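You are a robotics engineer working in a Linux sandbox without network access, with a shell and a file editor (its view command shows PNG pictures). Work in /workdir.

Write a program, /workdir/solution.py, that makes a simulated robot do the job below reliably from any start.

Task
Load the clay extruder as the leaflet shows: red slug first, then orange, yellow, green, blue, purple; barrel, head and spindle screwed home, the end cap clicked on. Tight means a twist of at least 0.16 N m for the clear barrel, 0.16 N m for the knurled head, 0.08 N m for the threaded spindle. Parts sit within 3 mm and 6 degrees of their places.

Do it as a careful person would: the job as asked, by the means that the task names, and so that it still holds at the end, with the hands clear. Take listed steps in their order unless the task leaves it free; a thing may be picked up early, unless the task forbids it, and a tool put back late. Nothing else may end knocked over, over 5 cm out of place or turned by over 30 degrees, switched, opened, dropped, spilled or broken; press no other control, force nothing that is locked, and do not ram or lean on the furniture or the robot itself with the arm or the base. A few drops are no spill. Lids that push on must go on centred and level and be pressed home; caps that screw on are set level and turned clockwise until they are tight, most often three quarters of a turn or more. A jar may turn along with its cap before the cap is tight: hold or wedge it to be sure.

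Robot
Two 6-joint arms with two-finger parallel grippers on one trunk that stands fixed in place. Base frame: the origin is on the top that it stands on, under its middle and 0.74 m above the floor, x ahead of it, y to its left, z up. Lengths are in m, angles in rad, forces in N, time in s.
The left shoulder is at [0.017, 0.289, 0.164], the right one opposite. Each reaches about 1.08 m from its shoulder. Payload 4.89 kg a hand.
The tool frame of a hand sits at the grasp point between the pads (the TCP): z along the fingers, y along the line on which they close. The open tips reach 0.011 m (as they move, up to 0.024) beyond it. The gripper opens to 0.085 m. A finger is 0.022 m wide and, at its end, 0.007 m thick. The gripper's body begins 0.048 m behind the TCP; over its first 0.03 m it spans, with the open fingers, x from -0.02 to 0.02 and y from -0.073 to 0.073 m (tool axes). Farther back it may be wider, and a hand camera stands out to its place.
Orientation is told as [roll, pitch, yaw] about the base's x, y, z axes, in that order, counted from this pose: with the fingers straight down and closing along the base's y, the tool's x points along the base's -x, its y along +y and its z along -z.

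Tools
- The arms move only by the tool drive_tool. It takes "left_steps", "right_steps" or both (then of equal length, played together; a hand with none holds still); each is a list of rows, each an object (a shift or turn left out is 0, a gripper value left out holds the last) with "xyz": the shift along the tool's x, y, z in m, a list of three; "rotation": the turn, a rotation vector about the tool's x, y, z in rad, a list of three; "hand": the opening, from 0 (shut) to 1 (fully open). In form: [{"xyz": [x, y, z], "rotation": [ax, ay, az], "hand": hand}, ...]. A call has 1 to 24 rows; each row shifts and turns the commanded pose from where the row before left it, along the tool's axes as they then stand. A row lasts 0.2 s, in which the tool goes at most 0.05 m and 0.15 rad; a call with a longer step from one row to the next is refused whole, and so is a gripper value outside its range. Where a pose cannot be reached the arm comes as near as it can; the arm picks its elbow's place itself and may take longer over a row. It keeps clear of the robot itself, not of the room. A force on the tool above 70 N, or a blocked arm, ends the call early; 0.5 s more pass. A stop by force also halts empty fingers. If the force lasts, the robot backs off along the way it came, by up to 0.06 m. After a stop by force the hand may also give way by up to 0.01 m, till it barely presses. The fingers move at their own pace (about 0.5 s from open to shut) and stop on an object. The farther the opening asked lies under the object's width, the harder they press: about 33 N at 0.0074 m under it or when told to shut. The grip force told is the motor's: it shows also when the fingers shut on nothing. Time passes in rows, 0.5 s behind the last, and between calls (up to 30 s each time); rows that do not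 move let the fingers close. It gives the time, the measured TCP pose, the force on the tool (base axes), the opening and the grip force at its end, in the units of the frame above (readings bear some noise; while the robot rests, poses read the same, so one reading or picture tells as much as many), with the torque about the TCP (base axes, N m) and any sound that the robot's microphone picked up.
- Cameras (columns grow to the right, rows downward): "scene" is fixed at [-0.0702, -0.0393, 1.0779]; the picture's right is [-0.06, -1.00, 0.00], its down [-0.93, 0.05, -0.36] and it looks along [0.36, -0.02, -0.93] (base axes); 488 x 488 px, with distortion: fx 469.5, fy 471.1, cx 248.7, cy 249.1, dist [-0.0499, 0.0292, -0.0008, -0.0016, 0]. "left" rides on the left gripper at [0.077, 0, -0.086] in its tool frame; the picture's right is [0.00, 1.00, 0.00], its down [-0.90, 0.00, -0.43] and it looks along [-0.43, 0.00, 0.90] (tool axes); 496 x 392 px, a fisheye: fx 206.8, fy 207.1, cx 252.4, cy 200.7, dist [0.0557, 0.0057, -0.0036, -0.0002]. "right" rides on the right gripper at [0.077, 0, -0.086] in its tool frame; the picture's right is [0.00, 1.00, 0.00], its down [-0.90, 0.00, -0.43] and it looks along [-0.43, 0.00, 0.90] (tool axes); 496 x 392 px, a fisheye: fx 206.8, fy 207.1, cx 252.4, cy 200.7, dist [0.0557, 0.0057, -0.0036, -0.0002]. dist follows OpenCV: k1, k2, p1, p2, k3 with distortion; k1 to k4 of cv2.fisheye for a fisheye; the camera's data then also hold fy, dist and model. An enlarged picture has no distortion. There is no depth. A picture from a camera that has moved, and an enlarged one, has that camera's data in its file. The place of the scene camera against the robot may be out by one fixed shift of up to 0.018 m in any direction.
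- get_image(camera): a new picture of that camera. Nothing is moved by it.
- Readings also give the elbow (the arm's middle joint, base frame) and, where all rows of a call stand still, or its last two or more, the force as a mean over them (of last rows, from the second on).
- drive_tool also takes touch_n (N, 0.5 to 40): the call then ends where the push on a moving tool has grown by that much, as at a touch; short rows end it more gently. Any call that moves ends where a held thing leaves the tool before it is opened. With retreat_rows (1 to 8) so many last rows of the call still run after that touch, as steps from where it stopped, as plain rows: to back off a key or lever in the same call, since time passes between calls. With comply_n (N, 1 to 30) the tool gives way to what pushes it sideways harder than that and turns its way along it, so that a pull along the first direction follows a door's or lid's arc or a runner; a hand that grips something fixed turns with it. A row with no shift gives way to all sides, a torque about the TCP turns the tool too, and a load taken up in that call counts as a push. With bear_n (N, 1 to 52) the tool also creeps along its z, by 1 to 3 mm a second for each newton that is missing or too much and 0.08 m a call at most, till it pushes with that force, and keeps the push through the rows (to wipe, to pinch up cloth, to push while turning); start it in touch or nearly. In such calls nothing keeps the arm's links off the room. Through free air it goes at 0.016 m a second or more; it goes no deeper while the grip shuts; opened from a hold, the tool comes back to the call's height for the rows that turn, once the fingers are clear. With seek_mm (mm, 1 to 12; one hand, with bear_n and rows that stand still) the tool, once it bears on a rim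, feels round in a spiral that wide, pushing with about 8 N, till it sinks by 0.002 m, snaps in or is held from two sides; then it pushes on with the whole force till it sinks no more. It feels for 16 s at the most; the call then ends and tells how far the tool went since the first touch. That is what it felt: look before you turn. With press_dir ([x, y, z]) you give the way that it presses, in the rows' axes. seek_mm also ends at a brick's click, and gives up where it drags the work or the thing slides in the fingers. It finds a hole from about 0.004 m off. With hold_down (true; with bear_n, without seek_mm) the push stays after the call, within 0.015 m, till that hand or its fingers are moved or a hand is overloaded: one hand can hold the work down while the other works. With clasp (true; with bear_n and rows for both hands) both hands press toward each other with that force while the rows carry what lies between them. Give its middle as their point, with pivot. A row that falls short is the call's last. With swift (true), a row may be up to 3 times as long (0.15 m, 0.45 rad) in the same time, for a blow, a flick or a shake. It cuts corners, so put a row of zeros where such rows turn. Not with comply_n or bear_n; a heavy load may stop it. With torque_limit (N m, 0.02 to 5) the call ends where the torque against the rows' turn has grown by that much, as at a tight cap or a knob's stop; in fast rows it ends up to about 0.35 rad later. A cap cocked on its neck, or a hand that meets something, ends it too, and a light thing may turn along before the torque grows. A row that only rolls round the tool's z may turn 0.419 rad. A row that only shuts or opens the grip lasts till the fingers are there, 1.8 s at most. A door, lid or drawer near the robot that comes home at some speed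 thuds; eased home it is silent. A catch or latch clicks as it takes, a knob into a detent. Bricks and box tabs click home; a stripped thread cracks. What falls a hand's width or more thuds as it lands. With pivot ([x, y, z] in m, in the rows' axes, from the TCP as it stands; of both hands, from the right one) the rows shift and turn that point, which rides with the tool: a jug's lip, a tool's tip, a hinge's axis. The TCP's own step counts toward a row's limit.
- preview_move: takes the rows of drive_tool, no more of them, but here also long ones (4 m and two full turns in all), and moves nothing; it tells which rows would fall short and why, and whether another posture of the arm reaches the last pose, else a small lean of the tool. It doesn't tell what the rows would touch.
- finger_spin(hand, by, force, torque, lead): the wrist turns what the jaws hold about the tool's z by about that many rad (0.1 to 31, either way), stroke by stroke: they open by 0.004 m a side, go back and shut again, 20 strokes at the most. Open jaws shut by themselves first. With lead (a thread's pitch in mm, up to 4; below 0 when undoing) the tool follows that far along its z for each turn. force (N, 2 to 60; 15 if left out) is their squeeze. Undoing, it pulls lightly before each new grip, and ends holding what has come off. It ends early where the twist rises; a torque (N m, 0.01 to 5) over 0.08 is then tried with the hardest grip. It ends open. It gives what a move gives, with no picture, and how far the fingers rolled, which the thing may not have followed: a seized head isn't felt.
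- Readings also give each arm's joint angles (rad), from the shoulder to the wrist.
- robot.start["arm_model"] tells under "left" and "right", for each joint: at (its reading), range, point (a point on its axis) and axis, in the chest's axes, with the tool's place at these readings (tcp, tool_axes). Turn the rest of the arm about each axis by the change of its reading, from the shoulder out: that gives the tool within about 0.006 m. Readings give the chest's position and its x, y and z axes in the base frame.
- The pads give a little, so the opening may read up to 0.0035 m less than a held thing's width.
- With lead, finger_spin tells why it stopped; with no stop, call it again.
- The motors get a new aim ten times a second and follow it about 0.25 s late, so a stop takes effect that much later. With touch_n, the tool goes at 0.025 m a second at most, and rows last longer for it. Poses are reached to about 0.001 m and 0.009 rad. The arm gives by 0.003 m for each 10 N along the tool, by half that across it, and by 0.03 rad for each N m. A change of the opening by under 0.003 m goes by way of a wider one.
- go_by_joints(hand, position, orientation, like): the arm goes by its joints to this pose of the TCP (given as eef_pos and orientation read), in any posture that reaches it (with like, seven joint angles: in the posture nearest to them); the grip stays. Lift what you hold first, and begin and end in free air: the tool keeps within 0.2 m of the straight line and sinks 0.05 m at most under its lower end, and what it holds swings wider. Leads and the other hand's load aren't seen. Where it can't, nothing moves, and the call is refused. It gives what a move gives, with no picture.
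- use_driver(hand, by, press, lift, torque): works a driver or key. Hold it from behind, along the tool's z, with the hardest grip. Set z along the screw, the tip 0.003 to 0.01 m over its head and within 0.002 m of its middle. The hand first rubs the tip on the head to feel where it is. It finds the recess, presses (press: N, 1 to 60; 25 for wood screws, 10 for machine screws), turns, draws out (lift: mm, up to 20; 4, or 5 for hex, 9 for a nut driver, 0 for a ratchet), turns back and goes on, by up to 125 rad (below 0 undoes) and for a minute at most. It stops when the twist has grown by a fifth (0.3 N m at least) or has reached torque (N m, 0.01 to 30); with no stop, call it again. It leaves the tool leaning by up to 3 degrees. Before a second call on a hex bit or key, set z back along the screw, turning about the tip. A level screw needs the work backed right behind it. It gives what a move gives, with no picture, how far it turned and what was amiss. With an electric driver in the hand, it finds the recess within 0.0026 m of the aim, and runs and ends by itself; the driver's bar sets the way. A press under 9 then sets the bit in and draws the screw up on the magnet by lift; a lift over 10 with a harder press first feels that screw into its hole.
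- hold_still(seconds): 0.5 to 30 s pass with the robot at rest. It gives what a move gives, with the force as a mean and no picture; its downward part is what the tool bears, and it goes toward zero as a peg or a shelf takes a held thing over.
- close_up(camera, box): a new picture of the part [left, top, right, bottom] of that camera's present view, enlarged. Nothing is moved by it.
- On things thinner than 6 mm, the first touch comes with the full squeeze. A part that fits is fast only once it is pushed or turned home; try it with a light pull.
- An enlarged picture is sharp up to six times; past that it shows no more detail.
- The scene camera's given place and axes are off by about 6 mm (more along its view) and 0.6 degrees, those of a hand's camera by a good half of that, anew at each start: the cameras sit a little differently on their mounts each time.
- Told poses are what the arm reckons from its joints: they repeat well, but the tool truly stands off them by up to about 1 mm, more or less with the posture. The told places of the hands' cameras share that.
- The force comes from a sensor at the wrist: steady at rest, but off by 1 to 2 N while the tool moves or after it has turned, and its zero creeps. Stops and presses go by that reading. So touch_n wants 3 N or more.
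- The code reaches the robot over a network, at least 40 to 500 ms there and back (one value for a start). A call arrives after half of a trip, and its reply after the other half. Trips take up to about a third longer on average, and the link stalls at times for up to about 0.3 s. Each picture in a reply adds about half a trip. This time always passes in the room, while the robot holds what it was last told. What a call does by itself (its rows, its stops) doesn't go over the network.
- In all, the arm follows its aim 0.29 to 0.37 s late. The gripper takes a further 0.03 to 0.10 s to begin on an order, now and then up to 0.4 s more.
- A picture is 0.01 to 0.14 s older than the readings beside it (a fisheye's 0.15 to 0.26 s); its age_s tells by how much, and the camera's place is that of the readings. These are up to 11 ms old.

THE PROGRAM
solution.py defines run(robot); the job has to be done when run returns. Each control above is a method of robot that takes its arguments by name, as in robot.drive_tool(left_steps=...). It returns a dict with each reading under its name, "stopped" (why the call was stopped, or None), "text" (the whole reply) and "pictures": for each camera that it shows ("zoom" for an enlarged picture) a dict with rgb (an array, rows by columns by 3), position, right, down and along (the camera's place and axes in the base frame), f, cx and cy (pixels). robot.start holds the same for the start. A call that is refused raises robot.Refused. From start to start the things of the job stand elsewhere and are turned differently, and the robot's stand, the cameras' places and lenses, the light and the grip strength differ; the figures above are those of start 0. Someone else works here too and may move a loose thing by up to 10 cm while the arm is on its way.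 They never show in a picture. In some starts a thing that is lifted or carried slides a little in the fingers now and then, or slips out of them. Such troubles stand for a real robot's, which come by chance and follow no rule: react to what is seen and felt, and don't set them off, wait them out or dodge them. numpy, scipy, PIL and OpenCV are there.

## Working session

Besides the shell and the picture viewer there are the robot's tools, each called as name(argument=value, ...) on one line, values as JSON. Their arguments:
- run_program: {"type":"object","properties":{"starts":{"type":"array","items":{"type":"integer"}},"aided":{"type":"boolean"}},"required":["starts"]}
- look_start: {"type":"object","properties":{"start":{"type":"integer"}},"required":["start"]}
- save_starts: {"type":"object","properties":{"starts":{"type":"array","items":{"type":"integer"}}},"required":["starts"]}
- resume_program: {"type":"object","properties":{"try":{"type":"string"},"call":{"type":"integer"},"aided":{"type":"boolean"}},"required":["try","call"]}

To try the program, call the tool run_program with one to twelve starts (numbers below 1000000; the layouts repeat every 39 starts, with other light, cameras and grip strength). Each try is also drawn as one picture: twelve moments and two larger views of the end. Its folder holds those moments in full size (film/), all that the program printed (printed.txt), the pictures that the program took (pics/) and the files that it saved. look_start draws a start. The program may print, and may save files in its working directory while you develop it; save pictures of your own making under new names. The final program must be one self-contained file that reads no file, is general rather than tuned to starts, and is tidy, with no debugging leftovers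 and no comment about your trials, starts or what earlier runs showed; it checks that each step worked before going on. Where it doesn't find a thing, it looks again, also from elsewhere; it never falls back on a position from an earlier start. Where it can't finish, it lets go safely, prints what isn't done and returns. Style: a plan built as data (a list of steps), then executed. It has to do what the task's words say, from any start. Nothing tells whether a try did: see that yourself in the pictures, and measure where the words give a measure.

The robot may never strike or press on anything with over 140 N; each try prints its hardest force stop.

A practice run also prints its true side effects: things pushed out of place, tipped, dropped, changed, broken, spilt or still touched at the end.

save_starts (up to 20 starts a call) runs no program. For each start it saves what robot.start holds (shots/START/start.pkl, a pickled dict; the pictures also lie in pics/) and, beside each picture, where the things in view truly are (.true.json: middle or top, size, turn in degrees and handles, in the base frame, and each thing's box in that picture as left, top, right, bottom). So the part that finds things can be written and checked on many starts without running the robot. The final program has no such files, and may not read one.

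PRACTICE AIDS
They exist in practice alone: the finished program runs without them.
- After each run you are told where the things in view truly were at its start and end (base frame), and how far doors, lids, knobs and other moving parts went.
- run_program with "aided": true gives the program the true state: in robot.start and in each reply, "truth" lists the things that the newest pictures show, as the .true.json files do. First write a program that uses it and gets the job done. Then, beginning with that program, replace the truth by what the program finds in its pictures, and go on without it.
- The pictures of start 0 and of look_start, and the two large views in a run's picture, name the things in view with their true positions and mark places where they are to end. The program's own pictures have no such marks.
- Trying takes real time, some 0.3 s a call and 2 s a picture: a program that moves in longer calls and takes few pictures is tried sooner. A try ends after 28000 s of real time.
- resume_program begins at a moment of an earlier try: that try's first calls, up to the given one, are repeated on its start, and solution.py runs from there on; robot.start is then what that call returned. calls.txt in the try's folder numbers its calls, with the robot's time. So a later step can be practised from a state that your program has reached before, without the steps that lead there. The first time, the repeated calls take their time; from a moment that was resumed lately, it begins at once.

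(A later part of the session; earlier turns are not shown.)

```bash
cd /workdir && cut -c1-210 runs/031_start48/log.txt | head -50
```

```text
   0.0 prepared [ 0.3101 -0.1005  0.062 ] [ 0.0001 -0.0022  0.002  -0.0032  0.0008 -0.0016] {}
1129.5   examine spindle pic 3 q 0.71 [ 0.3904 -0.2091  0.0884] err [ 0.3 -0.3 -0.1] tilt 0/0 z [0.006, 0.109]
1135.1   glance spindle pic 4 q 0.67 moved [-0.6  0.1 -0. ] before err [ 0.4 -0.1 -0.5] tilt 0/0 z [0.006, 0.109] | after err [ 1.  -0.4 -0.5] til
1145.9   picked spindle call 16 square True held [0.0004 0.     0.0128] lean 0.006 op 0.0218 F [-0.6, 0.0, -1.1]
1150.7    call 18 drive_tool [0.3271 0.0603 0.1435] F [-0.1, 0.7, 1.3] op 0.0704 heard: thud
1154.7 DROPPED spindle [0.32 0.06 0.  ]
1169.0   examine spindle pic 6 q 0.35 [0.297  0.0606 0.005 ] err [-43.5   2.6  -3.5] tilt 90/84 z [-0.012, 0.03]
1187.9   examine spindle pic 9 q 0.67 [0.3996 0.0557 0.0108] err [-1.9 -0.7  0.2] tilt 86/84 z [-0.012, 0.03]
1196.2   glance spindle pic 10 q 0.66 moved [-2.3 -0.2 -0.5] before err [-1.9 -0.7  0.2] tilt 86/84 z [-0.012, 0.03] | after err [ 0.5 -0.9  0.1] til
1207.1   picked spindle call 46 square False held [-0.0071 -0.      0.0164] lean -1.312 op 0.0218 F [-0.1, -0.4, -1.3]
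1223.9    call 52 drive_tool [ 0.3957 -0.1917  0.1159] F [-0.8, -1.0, 0.8] op 0.0218 stopped in row 18 : TOUCH; 
1225.5    call 53 drive_tool [ 0.3957 -0.1916  0.1159] F [-0.1, -0.3, 0.7] op 0.0218 stopped in row 3 : TOUCH; 
1247.3    call 54 drive_tool [ 0.3946 -0.1915  0.0828] F [0.5, 0.0, 4.7] op 0.0218 the right tool went since the first touch: [-0.001, 0.0, -0.003]
1247.3   lowered call 54 face-rests -2.5 xy [0.1 0.4]
1251.4   set down call 56 [ 0.407  -0.1451  0.0946]
1258.6    MOVED drilled pine block [0.39, -0.209, 0.018] -> [0.392, -0.207, 0.018] 0
1263.2   examine spindle pic 12 q 0.71 [ 0.3913 -0.2062  0.0891] err [ 0.2 -0.1  0.6] tilt 0/0 z [0.006, 0.109]
1268.4   glance spindle pic 13 q 0.70 moved [-0.6  0.6 -0. ] before err [ 0.3 -0.2 -0.5] tilt 0/0 z [0.006, 0.109] | after err [ 0.1 -1.  -0.5] til
1282.1   picked spindle call 74 square True held [0.0003 0.     0.0136] lean -0.002 op 0.0218 F [-0.2, 0.0, -0.4]
1291.5   inhand spindle pic 14 err [-0.3 -0.5 -0.2] tilt 0/0 z [0.182, 0.285]
1295.0    call 81 drive_tool [ 0.3097 -0.1008  0.2663] F [0.4, -0.1, 0.6] op 0.0218 stopped in row 9 : TOUCH; 
1295.0   lowered call 81 face-rests -0.3 xy [-0.3 -0.1]
1364.0    call 82 finger_spin [ 0.3104 -0.1     0.2569] F [-0.1, -0.1, 2.1] op 0.0326 fingers rolled: 18.5 | strokes: 7
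1384.9    call 83 finger_spin [ 0.3106 -0.1002  0.2566] F [2.2, -1.4, 8.0] op 0.0326 fingers rolled: 0.157 | strokes: 2 | stopped: the twist at the wrist rose to the torque asked for
1388.1 DONE screw on the spindle call 85 cpu 15
```

```bash
cd /workdir && cat build.sh && wc -l src/*.py && cat dev/cfg.py && cat dev/log.py
```

```text
#!/bin/bash
cd /workdir; cat src/k0.py src/kp.py src/k1.py src/k2.py src/k3.py src/k4.py $(ls src/k5.py src/k6.py 2>/dev/null) "$@" > solution.py; python3 -m py_compile solution.py && rm -rf __pycache__
  163 src/k0.py
  206 src/k1.py
   80 src/k2.py
  228 src/k3.py
  148 src/k4.py
  311 src/k5.py
  209 src/k6.py
  108 src/kp.py
 1453 total
def _drop(f,part,height,spot=None,lean=0.0):
    f.hand.fetch(part)
    s=f.hand.free_spots(part)[0] if spot is None else np.array(spot)
    for yaw in np.roll(YAWS,12):
        A=tool_axes(yaw,lean); P=s+(height+part.height)*UP-A@f.hand.held.face
        if f.arm.route(f.arm.aim,(P,A)): break
    f.arm.travel(P,A)
    f.arm.grip(0.07); f.arm.call('hold_still',seconds=3); _log('DROPPED',part.name,s); f.recover()
def _test(f):
    _drop(f,SPINDLE,0.05,[0.32,0.06,0],0.5)
    _steps(f,1)

import json as _json, time as _time, builtins as _b
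np.set_printoptions(precision=4, suppress=True, linewidth=200)
_L=open('log.txt','w'); _S={}
def _log(*a):
    _L.write('%6.1f '%_S['t']+' '.join(str(x) for x in a)+'\n'); _L.flush()
_TN={'die':'brass die','barrel':'clear barrel','piston':'white piston','head':'knurled head','spindle':'threaded spindle','end cap':'teal end cap'}
def _brief(rep):
    skip=('t:','left_','right_','chest','right joints','left joints','stops so')
    return ' | '.join(l for l in rep['text'].split('\n') if not l.startswith(skip)).replace('the commanded pose now lies on the row\'s line, as far along as the tool got','').replace('the force on the tool changed by as much as was asked','TOUCH').replace('(right hand)','')
class _Spy:
    def __init__(self,robot):
        self.r=robot; self.start=robot.start; self.Refused=robot.Refused; _S.update(t=0.0,truth={},pic=0,call=0,fresh={})
    def __getattr__(self,n):
        f=getattr(self.r,n)
        def g(**k):
            rep=f(**k); _S['t']=rep.get('t',_S['t']); _S['call']+=1
            if rep.get('pictures'):
                _S['pic']+=1; _S['fresh']={t['name']:t for t in rep.get('truth',[])}
                for t in rep.get('truth',[]):
                    o=_S['truth'].get(t['name'])
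                    if o and t['name']!='thumb nut' and np.linalg.norm(np.subtract(o['centre'],t['centre']))>0.002 and _S.get('part')!=t['name']: _log('   MOVED',t['name'],o['centre'],'->',t['centre'],t['tilt'])
                    _S['truth'][t['name']]=t
            elif n!='hold_still' and (rep['stopped'] or n!='drive_tool' or 'seek_mm' in k or 'heard' in rep['text']):
                _log('   call',_S['call'],n,np.array(rep['right_eef_pos']),'F',rep['right_wrist_force'],'op',rep['right_opening'],_brief(rep)[:330])
            return rep
        return g
def _true(part):
    t=_S['fresh'].get(_TN.get(part.name,part.name.replace(' slug',' clay slug')))
    return t
def _cmp(part,pose):
    t=_true(part)
    if not t or pose is None: return ''
    c=pose.face+pose.axis*(max(h for _,_,h in part.body)+0.001*(part is PISTON)-part.height)/2
    return 'err %s tilt %d/%d z %s'%((1000*(c-t['centre'])).round(1),np.degrees(pose.tilt),t['tilt'],t['foot_top_z'])
def _wrap(cls,name,after):
    f=getattr(cls,name)
    def g(self,*a,**k):
        r=f(self,*a,**k); after(self,r,*a,**k); return r
    setattr(cls,name,g)
_M=open('meta.txt','w')
def _sh(s,v,*a): _M.write(_json.dumps(dict(k=_S['pic'],pos=v.told[0].tolist(),tcp=s.arm.pose[0].tolist(),R=s.arm.pose[1].tolist(),truth=_S['fresh']))+'\n'); _M.flush()
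_wrap(Eye,'shoot',_sh)
def _ex(s,r,part,lead): _log('  examine',part.name,'pic',_S['pic'],'q %.2f'%r[0],r[1].face,_cmp(part,r[1]))
def _gl(s,r,part,pose,**k): _log('  glance',part.name,'pic',_S['pic'],'q %.2f'%r[0],'moved',(1000*(r[1].face-pose.face)@s.bench.arm.pose[1]).round(1),'before',_cmp(part,pose),'| after',_cmp(part,r[1])[:24])
def _pk(s,r,part): _S['part']=_TN.get(part.name,part.name.replace(' slug',' clay slug')); _log('  picked',part.name,'call',_S['call'],'square',r,'held',s.held.face,'lean %.3f'%s.lean,'op',s.arm.opening,'F',s.arm.reading['right_wrist_force'])
_wrap(Finder,'examine',_ex); _wrap(Finder,'glance',_gl); _wrap(Hand,'pick',_pk)
_wrap(Hand,'set_down',lambda s,r,*a:_log('  set down call',_S['call'],s.arm.pose[0]))
_wrap(Fitter,'explore',lambda s,r,step:_log('prepared',s.bench.socket,s.eye.mount,{p.name:q.face[:2].round(2).tolist() for p,q in s.bench.poses.items()}))
_wrap(Hand,'lower',lambda s,r,face,hole:_log('  lowered call',_S['call'],'face-rests %.1f'%(1000*r),'xy',(1000*(s.carried.face-face))[:2].round(1)))
def _ca(s,r,step,*a):
    if _AIDED and s.hand.part: s.eye.shoot(s.hand.carried.face,0.04); _log('  inhand',step.part.name,'pic',_S['pic'],_cmp(step.part,s.hand.carried))
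_wrap(Fitter,'hover',_ca)
_wrap(Fitter,'tamp',lambda s,r,step:_log('  tamped'))
_match=match
def match(part,views,near,axes,reach,slack,whole=True):
    r=_match(part,views,near,axes,reach,slack,whole)
    if reach==0.006: _log('  inspect',part.name,'pic',_S['pic'],'q %.2f'%r[0],'off',(1000*(r[1].face-near)).round(1),_cmp(part,r[1]),(_true(part) or {}).get('centre'))
    return r
_wrap(Fitter,'attempt',lambda s,r,step:_log('DONE' if r else 'FAILED',step,'call',_S['call'],'cpu %.0f'%_time.process_time()))
def print(*a): _log('PRINT',*a); _b.print(*a)
_run=run
def run(robot):
    global _AIDED
    _AIDED='truth' in robot.start
    _run(_Spy(robot))
```

```bash
cd /workdir && cat src/k0*.py src/kp*.py src/k1*.py
```

```text
"""Loads the clay extruder with the right arm, guided by the camera on its hand and by touch.

The parts are all round, so each is found by fitting its outline to pictures from two sides. Every move through
the room is checked against a model of the arm and of what has been seen. `make_plan` lists the steps, `Fitter`
carries them out and checks them, and a step that goes wrong is started afresh.
"""
import re
from contextlib import contextmanager, suppress
from itertools import cycle, islice
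from typing import NamedTuple

import cv2
import numpy as np
from scipy.optimize import least_squares
from scipy.spatial.transform import Rotation

UP = np.array([0.0, 0.0, 1.0])
FINGERS_DOWN = np.diag([-1.0, 1.0, -1.0])
MAX_OPENING = 0.085
CAMERA_IN_TOOL = np.array([0.077, 0.0, -0.086])
YAWS = np.radians(np.arange(-180, 180, 15))


def unit(v):
    return v / np.linalg.norm(v, axis=-1, keepdims=True)


def turn(vector):
    return Rotation.from_rotvec(vector).as_matrix()


def tool_axes(yaw, lean=0.0):
    """Fingers down, leant toward the camera's side by `lean`, then turned about the vertical by `yaw`."""
    return turn(np.multiply.outer(yaw, UP)) @ FINGERS_DOWN @ turn(np.multiply.outer(lean, [0.0, 1.0, 0.0]))


def grid(*values):
    return [axis.ravel() for axis in np.meshgrid(*values)]


def tip_reach(opening):
    return float(np.interp(opening, [0.0, 0.022, 0.038, 0.055, 0.085], [0.024, 0.024, 0.0228, 0.0202, 0.011]))


def hand_spheres(opening):
    """Spheres (x, y, z, radius; tool frame) that cover the gripper and its camera."""
    side, tip = opening / 2, tip_reach(opening)
    finger = [(x, side + 0.004, tip - 0.004, 0.004) for x in (-0.0075, 0.0, 0.0075)]
    finger += [(x, side + 0.006, tip - 0.013, 0.006) for x in (-0.006, 0.006)]
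    finger += [(x, side + 0.008, tip - 0.026, 0.008) for x in (-0.005, 0.005)]
    finger += [(0.0, side + 0.014, tip - 0.041, 0.014), (0.0, side + 0.018, tip - 0.056, 0.018),
               (0.0, 0.046, -0.062, 0.021), (0.0, 0.048, -0.085, 0.022)]
    body = [(0.0, 0.0, -0.072, 0.026), (0.0, 0.0, -0.105, 0.041), (0.0, 0.0, -0.13, 0.042),
            (0.05, 0.0, -0.115, 0.026), (0.08, 0.0, -0.097, 0.028)]
    return np.array(finger + [(x, -y, z, r) for x, y, z, r in finger] + body)


class Chain:
    """Closed-form kinematics of one arm. The left arm is the mirror image of the right one."""

    UPPER, FORE, SHOULDER, ELBOW, OFFSET, WRIST, TOOL = 0.425, 0.392, 0.138, 0.007, 0.134, 0.1, 0.242

    def __init__(self, hand, start):
        model = start['arm_model'][hand]
        self.mirror = np.array([1.0, 1.0 if hand == 'right' else -1.0, 1.0])
        self.base = np.add(model['point'][0], start['chest position'])
        self.limits = np.delete(np.array(model['range']), 2, 0)

    def frames(self, q):
        q = np.atleast_2d(q)
        sin, cos = (lambda a: np.sin(a)[:, None]), (lambda a: np.cos(a)[:, None])
        ahead = cos(q[:, 0]) * [1, 0, 0] + sin(q[:, 0]) * [0, 1, 0]
        across = np.cross(UP, ahead)
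        fore, pitch = q[:, 1] + q[:, 2], q[:, 1] + q[:, 2] - q[:, 3]
        elbow = self.ELBOW * across + self.UPPER * (sin(q[:, 1]) * ahead + cos(q[:, 1]) * UP)
        wrist1 = elbow + self.FORE * (sin(fore) * ahead + cos(fore) * UP)
        wrist2 = wrist1 + (self.OFFSET - self.ELBOW) * across
        link = cos(pitch) * ahead - sin(pitch) * UP
        wrist3 = wrist2 + self.WRIST * link
        z = cos(q[:, 4]) * across - sin(q[:, 4]) * np.cross(link, across)
        x = -cos(q[:, 5]) * link - sin(q[:, 5]) * np.cross(z, link)
        axes = np.stack([x, np.cross(z, x), z], -1) * np.outer(self.mirror, self.mirror)
        points = np.stack([elbow, wrist1, wrist2, wrist3, wrist3 + self.TOOL * z]) * self.mirror + self.base
        return points, across * self.mirror, axes

    def forward(self, q):
        points, _, axes = self.frames(q)
        return points[-1], axes

    def inverse(self, p, axes):
        """Joint angles with the elbow up; NaN where the pose is out of reach."""
        axes = np.reshape(axes, (-1, 3, 3)) * np.outer(self.mirror, self.mirror)
        x, z = axes[..., 0], axes[..., 2]
        dot = lambda a, b: (a * b).sum(-1)
        wrist3 = (np.atleast_2d(p) - self.base) * self.mirror - self.TOOL * z
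        with np.errstate(invalid='ignore', divide='ignore'):
            q0 = np.arctan2(wrist3[:, 1], wrist3[:, 0]) - np.arcsin(self.OFFSET / np.hypot(*wrist3[:, :2].T))
            q0 = (q0 + np.pi) % (2 * np.pi) - np.pi
            ahead = np.stack([np.cos(q0), np.sin(q0), 0 * q0], -1)
            across = np.cross(UP, ahead)
            q4 = np.arccos(dot(z, across))
            pitch = np.arctan2(-dot(z, ahead), -z[..., 2])
            link = np.cos(pitch)[:, None] * ahead - np.sin(pitch)[:, None] * UP
            wrist2 = wrist3 - self.WRIST * link
            out, up = dot(wrist2, ahead), wrist2[:, 2]
            q2 = np.arccos((out ** 2 + up ** 2 - self.UPPER ** 2 - self.FORE ** 2) / (2 * self.UPPER * self.FORE))
            q1 = np.arctan2(out, up) - np.arctan2(self.FORE * np.sin(q2), self.UPPER + self.FORE * np.cos(q2))
            q5 = np.arctan2(-dot(x, np.cross(z, link)), -dot(x, link))
        return np.stack([q0, q1, q2, q1 + q2 - pitch, q4, q5], -1)

    def allows(self, q, spare=0.08):
        inside = ((q > self.limits[:, 0] + spare) & (q < self.limits[:, 1] - spare)).all(-1)
        return inside & (q[..., 2] > 0.35) & (np.sin(q[..., 4]) > 0.35)

    def spheres(self, q, tool):
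        """The links as spheres: those up to the elbow, the forearm's, and those from the wrist on."""
        (elbow, wrist1, wrist2, wrist3, tcp), across, axes = self.frames(q)
        base = np.broadcast_to(self.base, elbow.shape)
        z, shoulder = axes[..., 2], self.SHOULDER * across

        def row(a, b, count, radius):
            centres = a[:, None] + (b - a)[:, None] * np.linspace(0, 1, count)[:, None]
            return np.concatenate([centres, np.full(centres.shape[:2] + (1,), radius)], -1)

        root = [row(base - 0.15 * UP, base - 0.12 * UP, 2, 0.075), row(base - 0.06 * UP, base + 0.03 * UP, 3, 0.062),
                row(base + 0.4 * shoulder, base + 1.15 * shoulder, 4, 0.063),
                row(base + shoulder, elbow + shoulder, 10, 0.054), row(elbow, elbow + 1.1 * shoulder, 4, 0.062)]
        held = np.einsum('nij,kj->nki', axes, tool[:, :3]) + tcp[:, None]
        end = [row(wrist1 - 0.02 * across, wrist2, 5, 0.044), row(wrist2 + 0.2 * (wrist2 - wrist3), wrist3, 4, 0.044),
               row(wrist3 - 0.025 * z, wrist3 + 0.085 * z, 4, 0.044),
               np.concatenate([held, np.broadcast_to(tool[:, 3:], held.shape[:2] + (1,))], -1)]
        return np.concatenate(root, 1), row(elbow, wrist1, 11, 0.042), np.concatenate(end, 1)


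def gap_between(a, b):
    """Smallest gap between two sets of spheres, pose by pose."""
    distance = np.linalg.norm(a[..., :, None, :3] - b[..., None, :, :3], axis=-1)
    return (distance - a[..., :, None, 3] - b[..., None, :, 3]).min((-1, -2))


def box_distance(points, centre, half, yaw=0.0):
    outside = np.abs((points - centre) @ turn(UP * yaw)) - half
    return np.linalg.norm(np.maximum(outside, 0), axis=-1) + np.minimum(outside.max(-1), 0)


def corner_distance(out, up):
    return np.hypot(np.maximum(out, 0), np.maximum(up, 0)) + np.minimum(np.maximum(out, up), 0)


def post_distance(points, xy, radius, top):
    return corner_distance(np.linalg.norm(points[..., :2] - xy[:2], axis=-1) - radius, points[..., 2] - top)


def ball_distance(points, balls):
    return np.min([np.linalg.norm(points - ball[:3], axis=-1) - ball[3] for ball in balls], 0)


def trunk_distance(points):
    mast = unit(np.array([-0.22, 0.0, 1.0]))
    offset = points - 0.1 * UP
    to_mast = np.linalg.norm(offset - np.maximum(offset @ mast, 0)[..., None] * mast, axis=-1) - 0.02
    return np.minimum.reduce([to_mast, post_distance(points, np.zeros(2), 0.051, 0.09),
                              box_distance(points, [-0.018, 0.0, 0.097], [0.096, 0.03, 0.013])])


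FACE, BORE, SIDE = range(3)
LEVEL = np.radians(9)
COLOURS = {'grey': (0.0, 0.0), 'wood': (0.15, -0.26), 'brass': (0.22, -0.86), 'red': (0.9, -0.02),
           'orange': (0.58, -0.55), 'yellow': (0.15, -0.98), 'green': (-0.52, -0.32), 'teal': (-0.7, 0.04),
           'blue': (-0.3, 0.51), 'purple': (0.36, 0.63)}


class Pose(NamedTuple):
    """Where a round part is: the middle of its top face, and its axis from foot to top."""
    face: np.ndarray
    axis: np.ndarray

    @property
    def tilt(self):
        return float(np.arccos(np.clip(self.axis[2], -1, 1)))


class Part(NamedTuple):
    """A round part. Heights count from the top face of its first section, which is the one that is gripped."""
    name: str
    colour: str
    body: tuple
    bore: float = 0.0
    grip: float = 0.006
    metal: bool = False
    bevel: float = 0.0
    reversible: bool = False

    @property
    def radius(self):
        return self.body[0][0]

    @property
    def height(self):
        return -min(low for _, low, _ in self.body)

    @property
    def top(self):
        return max(high for _, _, high in self.body)

    @property
    def gape(self):
        """The opening with which the fingers go round it."""
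        return 2 * self.radius + 0.016

    @property
    def slender(self):
        return self.height > 0.05

    @property
    def extent(self):
        return float(np.hypot(self.height, self.radius))

    @property
    def leanings(self):
        """The axes to try where it does not stand upright."""
        yaws, tilts = grid(*((np.radians(np.arange(0, 360, 5)), [1.57]) if self.slender else
                             (YAWS[::2], [0.4, 0.7, 1.1, 1.57])))
        return -tool_axes(yaws, tilts)[..., 2]

    def drop(self, axis):
        """How far its lowest point lies under the middle of its face."""
        rise = axis[..., 2]
        flat = np.sqrt(np.maximum(1 - rise ** 2, 0))
        return np.max([radius * flat - np.minimum(low * rise, high * rise) for radius, low, high in self.body], 0)

    def resting(self, near, axis):
        """The pose with this axis that rests on the same ground as an upright one with its face at `near`."""
        return Pose(near + [*(axis[:2] * self.height / 2), self.drop(axis) - self.height], axis)

    def standing(self, pose):
        """Where its face would be if it stood upright on the same ground."""
        return 2 * pose.face - self.resting(pose.face, pose.axis).face

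    def readings(self, pose):
        """The pose, and its mirror image where a lying part may as well be taken by its other end."""
        other = Pose(pose.face - self.height * pose.axis, -pose.axis)
        return [pose, other] if self.reversible and pose.axis[2] < 0.35 else [pose]

    def middle(self, pose):
        return pose.face - pose.axis * self.height / 2

    def distance(self, pose, points):
        up = (points - pose.face) @ pose.axis
        out = np.sqrt(np.maximum(((points - pose.face) ** 2).sum(-1) - up ** 2, 0))
        return np.min([corner_distance(out - radius, np.maximum(up - high, low - up))
                       for radius, low, high in self.body], 0)


def slug(colour):
    return Part(colour + ' slug', colour, ((0.0105, -0.012, 0.0),), bevel=0.0015, reversible=True)


SOCKET = Part('socket', 'grey', ((0.015, -0.012, 0.0),), 0.0115, metal=True)
DIE = Part('die', 'brass', ((0.0108, -0.011, 0.0),), 0.00485, 0.0065, metal=True, reversible=True)
RING = Part('seal ring', 'grey', ((0.01425, -0.008, 0.0),), 0.01125, 0.0055, reversible=True)
BARREL = Part('barrel', 'grey', ((0.014, -0.011, 0.0), (0.0118, -0.087, -0.011), (0.019, -0.111, -0.087)),
              0.01125, 0.028, metal=True)
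SLUGS = [slug(colour) for colour in ('red', 'orange', 'yellow', 'green', 'blue', 'purple')]
PISTON = Part('piston', 'grey', ((0.0109, -0.015, 0.0), (0.011, -0.009, -0.005)), 0.0, 0.005, reversible=True)
HEAD = Part('head', 'grey', ((0.01875, -0.022, 0.0),), 0.0045, 0.017, metal=True)
SPINDLE = Part('spindle', 'grey', ((0.011, -0.01, 0.0), (0.004, 0.0, 0.021), (0.004, -0.082, -0.01)), 0.0, 0.011,
               metal=True)
WHEEL = Part('hand wheel', 'grey', ((0.027, -0.012, 0.0),), 0.00475, 0.008)
CAP = Part('end cap', 'teal', ((0.009, -0.015, 0.0),), 0.0, 0.01, bevel=0.002)
PARTS = [DIE, RING, BARREL, *SLUGS, PISTON, HEAD, SPINDLE, WHEEL, CAP]


class Trouble(Exception):
    """A step did not go as it should; it may be worth another attempt."""


class Room:
    """What the arm keeps clear of, as named distance functions."""

    def __init__(self):
        self.solids = {'table': lambda points: points[..., 2] + 0.0005,
                       'trunk': lambda points: trunk_distance(points) - 0.004}

    def distance(self, points, ignore=()):
        return np.min([solid(points) for name, solid in self.solids.items() if name not in ignore], 0)


class Arm:
    """One arm: its commanded pose, collision-checked moves and the gripper."""

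    def __init__(self, robot, hand, room):
        self.robot, self.hand, self.room = robot, hand, room
        self.chain = Chain(hand, robot.start)
        self.reading = robot.start
        self.aim = self.pose
        self.load = np.zeros((0, 4))
        self.sounds = ''

    @property
    def pose(self):
        axes = Rotation.from_euler('xyz', self.reading[self.hand + '_orientation']).as_matrix() @ FINGERS_DOWN
        return np.array(self.reading[self.hand + '_eef_pos']), axes

    @property
    def opening(self):
        return self.reading[self.hand + '_opening']

    @property
    def joints(self):
        return self.chain.inverse(*self.aim)[0]

    def shape(self):
        return np.vstack([hand_spheres(self.opening), self.load])

    def clearance(self, q, tool=None, ignore=()):
        """The room to spare at each of these joint angles; negative where they will not do."""
        q = np.atleast_2d(q)
        spare = np.full(len(q), -1.0)
        allowed = self.chain.allows(q)
        if allowed.any():
            root, fore, end = self.chain.spheres(q[allowed], self.shape() if tool is None else tool)
            own = end[:, :13 + len(hand_spheres(0.0))]
            moving = np.concatenate([root[:, 5:], fore, end], 1)
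            moving[:, :root.shape[1] - 5 + fore.shape[1] + 13, 3] += 0.012
            spare[allowed] = np.minimum.reduce([
                (self.room.distance(moving[..., :3], ignore) - moving[..., 3]).min(1),
                gap_between(own, root[:, :19]) - 0.031, gap_between(end, root[:, :19]),
                gap_between(own[:, 13:], fore) - 0.01])
        return spare

    def line(self, start, goal, count=None):
        """Joint angles along the straight line between two poses."""
        swing = Rotation.from_matrix(start[1].T @ goal[1]).as_rotvec()
        count = count or int(max(np.linalg.norm(goal[0] - start[0]) / 0.012, np.linalg.norm(swing) / 0.06)) + 2
        share = np.linspace(0, 1, count)[:, None]
        q = self.chain.inverse(start[0] + share * (goal[0] - start[0]), start[1] @ turn(share * swing))
        return q if np.abs(np.diff(q, axis=0)).max() < 1.0 else q * np.nan

    def route(self, start, goal, tool=None, ignore=()):
        """Legs of joint angles that lead clear of everything from one pose to another, or None."""
        def sweep(a, b):
            qa, qb = self.chain.inverse(*a)[0], self.chain.inverse(*b)[0]
            return np.linspace(qa, qb, int(np.nan_to_num(np.abs(qb - qa).max()) / 0.025) + 2)

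        def raised(pose, height):
            return np.array([pose[0][0], pose[0][1], max(pose[0][2], height)]), pose[1]

        def backed(pose, way):
            return pose[0] - way * pose[1][:, 2], pose[1]

        def options():
            yield [self.line(start, goal)]
            yield [sweep(start, goal)]
            lowest = min(start[0][2], goal[0][2])
            for height in lowest + np.arange(0.03, 0.4, 0.04):
                a, b = raised(start, height), raised(goal, height)
                for middle in (self.line, sweep):
                    yield [self.line(start, a), middle(a, b), self.line(b, goal)]
            for way in (0.0, 0.04, 0.09, 0.15):
                a, b = backed(start, way), backed(goal, way)
                yield [self.line(start, a), sweep(a, b), self.line(b, goal)]
                for place in ([0.3, -0.2, 0.34], [0.25, 0.0, 0.4], [0.38, -0.45, 0.34]):
                    for yaw in (0.0, 1.5, -1.5):
                        via = (np.array(place) * self.chain.mirror, tool_axes(yaw))
                        yield [self.line(start, a), sweep(a, via), sweep(via, b), self.line(b, goal)]

        ends = self.clearance(np.vstack([self.chain.inverse(*start), self.chain.inverse(*goal)]), tool, ignore)
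        if ends[1] < -0.002:
            return None
        for legs in options():
            legs = [leg for leg in legs if not np.abs(leg[0] - leg[-1]).max() < 1e-6] or legs[:1]
            q = np.vstack(legs)
            if np.isnan(q).any():
                continue
            places = self.chain.forward(q)[0]
            gone, left = (np.linalg.norm(places - pose[0], axis=1) for pose in (start, goal))
            needed = np.minimum(np.minimum(ends[0] + 0.04 * gone, ends[1] + 0.04 * left), 0.015) - 0.003
            if (self.clearance(q, tool, ignore) >= needed).all():
                return legs
        return None

    def ranked(self, places, axes, cost, spare):
        """The poses that have room to spare, as (cost, index), the best first."""
        effort = np.abs(self.chain.inverse(places, axes) - self.joints) @ [0.1, 0.1, 0.1, 0.1, 0.1, 0.04]
        cost = np.where(spare > 0, cost + np.nan_to_num(effort) - 40 * np.minimum(spare, 0.015), np.inf)
        return [(cost[i], i) for i in np.argsort(cost)[:25] if np.isfinite(cost[i])]

    def call(self, tool, **arguments):
        """Calls one of the robot's controls that gives readings."""
        try:
            self.reading = getattr(self.robot, tool)(**arguments)
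        except self.robot.Refused as refusal:
            self.aim = self.pose
            raise Trouble(f'the robot refused: {refusal}') from None
        self.sounds += ' '.join(re.findall(r'heard:.*', self.reading['text']))
        if 'left the tool' in self.reading['text']:
            self.aim = self.pose
            raise Trouble('it slipped out of the fingers')
        return self.reading

    def rows(self, rows, **options):
        return self.call('drive_tool', **{self.hand + '_steps': rows}, **options)

    def drive(self, places, axes, **options):
        """Drives through these poses, one a row. Tells whether the last was reached without a stop."""
        for first in range(0, len(places), 24):
            rows, origin = [], self.aim[0]
            for place, frame in zip(places[first:first + 24], axes[first:first + 24]):
                rows.append({'xyz': (self.aim[1].T @ (place - self.aim[0])).tolist(),
                             'rotation': Rotation.from_matrix(self.aim[1].T @ frame).as_rotvec().tolist()})
                self.aim = (place, frame)
            reply = self.rows(rows, **options)
            if reply['stopped'] and "on the row's line" in reply['text'] and np.linalg.norm(self.aim[0] - origin) > 0:
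                way = unit(self.aim[0] - origin)
                self.aim = (origin + way * ((self.pose[0] - origin) @ way), self.aim[1])
                return False
            astray = Rotation.from_matrix(self.aim[1].T @ self.pose[1]).magnitude()
            if reply['stopped'] or np.linalg.norm(self.pose[0] - self.aim[0]) > 0.005 or astray > 0.04:
                self.aim = self.pose
                return False
        return True

    def shift(self, place, axes=None, stride=0.02, **options):
        """A straight, unchecked move, for short ways."""
        axes = self.aim[1] if axes is None else axes
        swing = Rotation.from_matrix(self.aim[1].T @ axes).as_rotvec()
        count = int(max(np.linalg.norm(place - self.aim[0]) / stride, np.linalg.norm(swing) / 0.1)) + 1
        share = np.linspace(0, 1, count + 1)[1:, None]
        return self.drive(self.aim[0] + share * (place - self.aim[0]), self.aim[1] @ turn(share * swing), **options)

    def follow(self, q):
        """Drives along a leg of joint angles, easing in and out."""
        places, axes = self.chain.forward(q)
        turned = Rotation.from_matrix(np.swapaxes(axes[:-1], 1, 2) @ axes[1:]).magnitude()
        effort = np.max([np.linalg.norm(np.diff(places, axis=0), axis=1) / 0.036, turned / 0.125,
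                         np.abs(np.diff(q, axis=0)).max(1) / 0.16], 0)
        effort = np.r_[0, np.cumsum(effort + 1e-9)]
        count = int(effort[-1]) + 1
        pace = np.r_[0.5, np.ones(count - 1), 0.5] if count > 1 else np.ones(1)
        marks = np.cumsum(pace) / pace.sum() * effort[-1]
        return self.drive(*self.chain.forward(np.stack([np.interp(marks, effort, angle) for angle in q.T], 1)))

    def travel(self, place, axes, ignore=()):
        legs = self.route(self.aim, (np.asarray(place, float), axes), ignore=ignore)
        if legs is None:
            raise Trouble('no clear way for the arm')
        for leg in legs:
            if not self.follow(leg):
                raise Trouble('the arm stopped on its way')

    def settle(self, within=0.0007):
        """In free air: takes out what is left between the wanted and the measured pose."""
        wanted = self.aim
        for _ in range(3):
            place, axes = self.pose
            offset, swing = wanted[0] - place, Rotation.from_matrix(axes.T @ wanted[1]).as_rotvec()
            if np.linalg.norm(offset) < within and np.linalg.norm(swing) < 0.011:
                break
            share = 1.0 if np.linalg.norm(offset) > 0.002 else 0.6
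            self.aim = (wanted[0] - share * offset, wanted[1] @ turn(-swing * (np.linalg.norm(swing) > 0.011)))
            self.shift(*wanted)

    def grip(self, width):
        self.rows([{'hand': float(np.clip(width / MAX_OPENING, 0, 1))}])
        return self.opening

    def seek(self, force, reach_mm):
        """Presses straight down and feels round for a hole."""
        self.rows([{}] * 3, bear_n=force, seek_mm=reach_mm, press_dir=(-UP @ self.aim[1]).tolist())
        self.aim = self.pose

    def spin(self, by, pitch, torque):
        """Turns what is held along its thread. Gives how far the fingers rolled, and whether it got that tight."""
        text = self.call('finger_spin', hand=self.hand, by=by, force=20, torque=torque, lead=1000 * pitch)['text']
        self.aim = self.pose
        return float(re.search(r'fingers rolled: (\S+)', text)[1]), 'rose to the torque' in text
```

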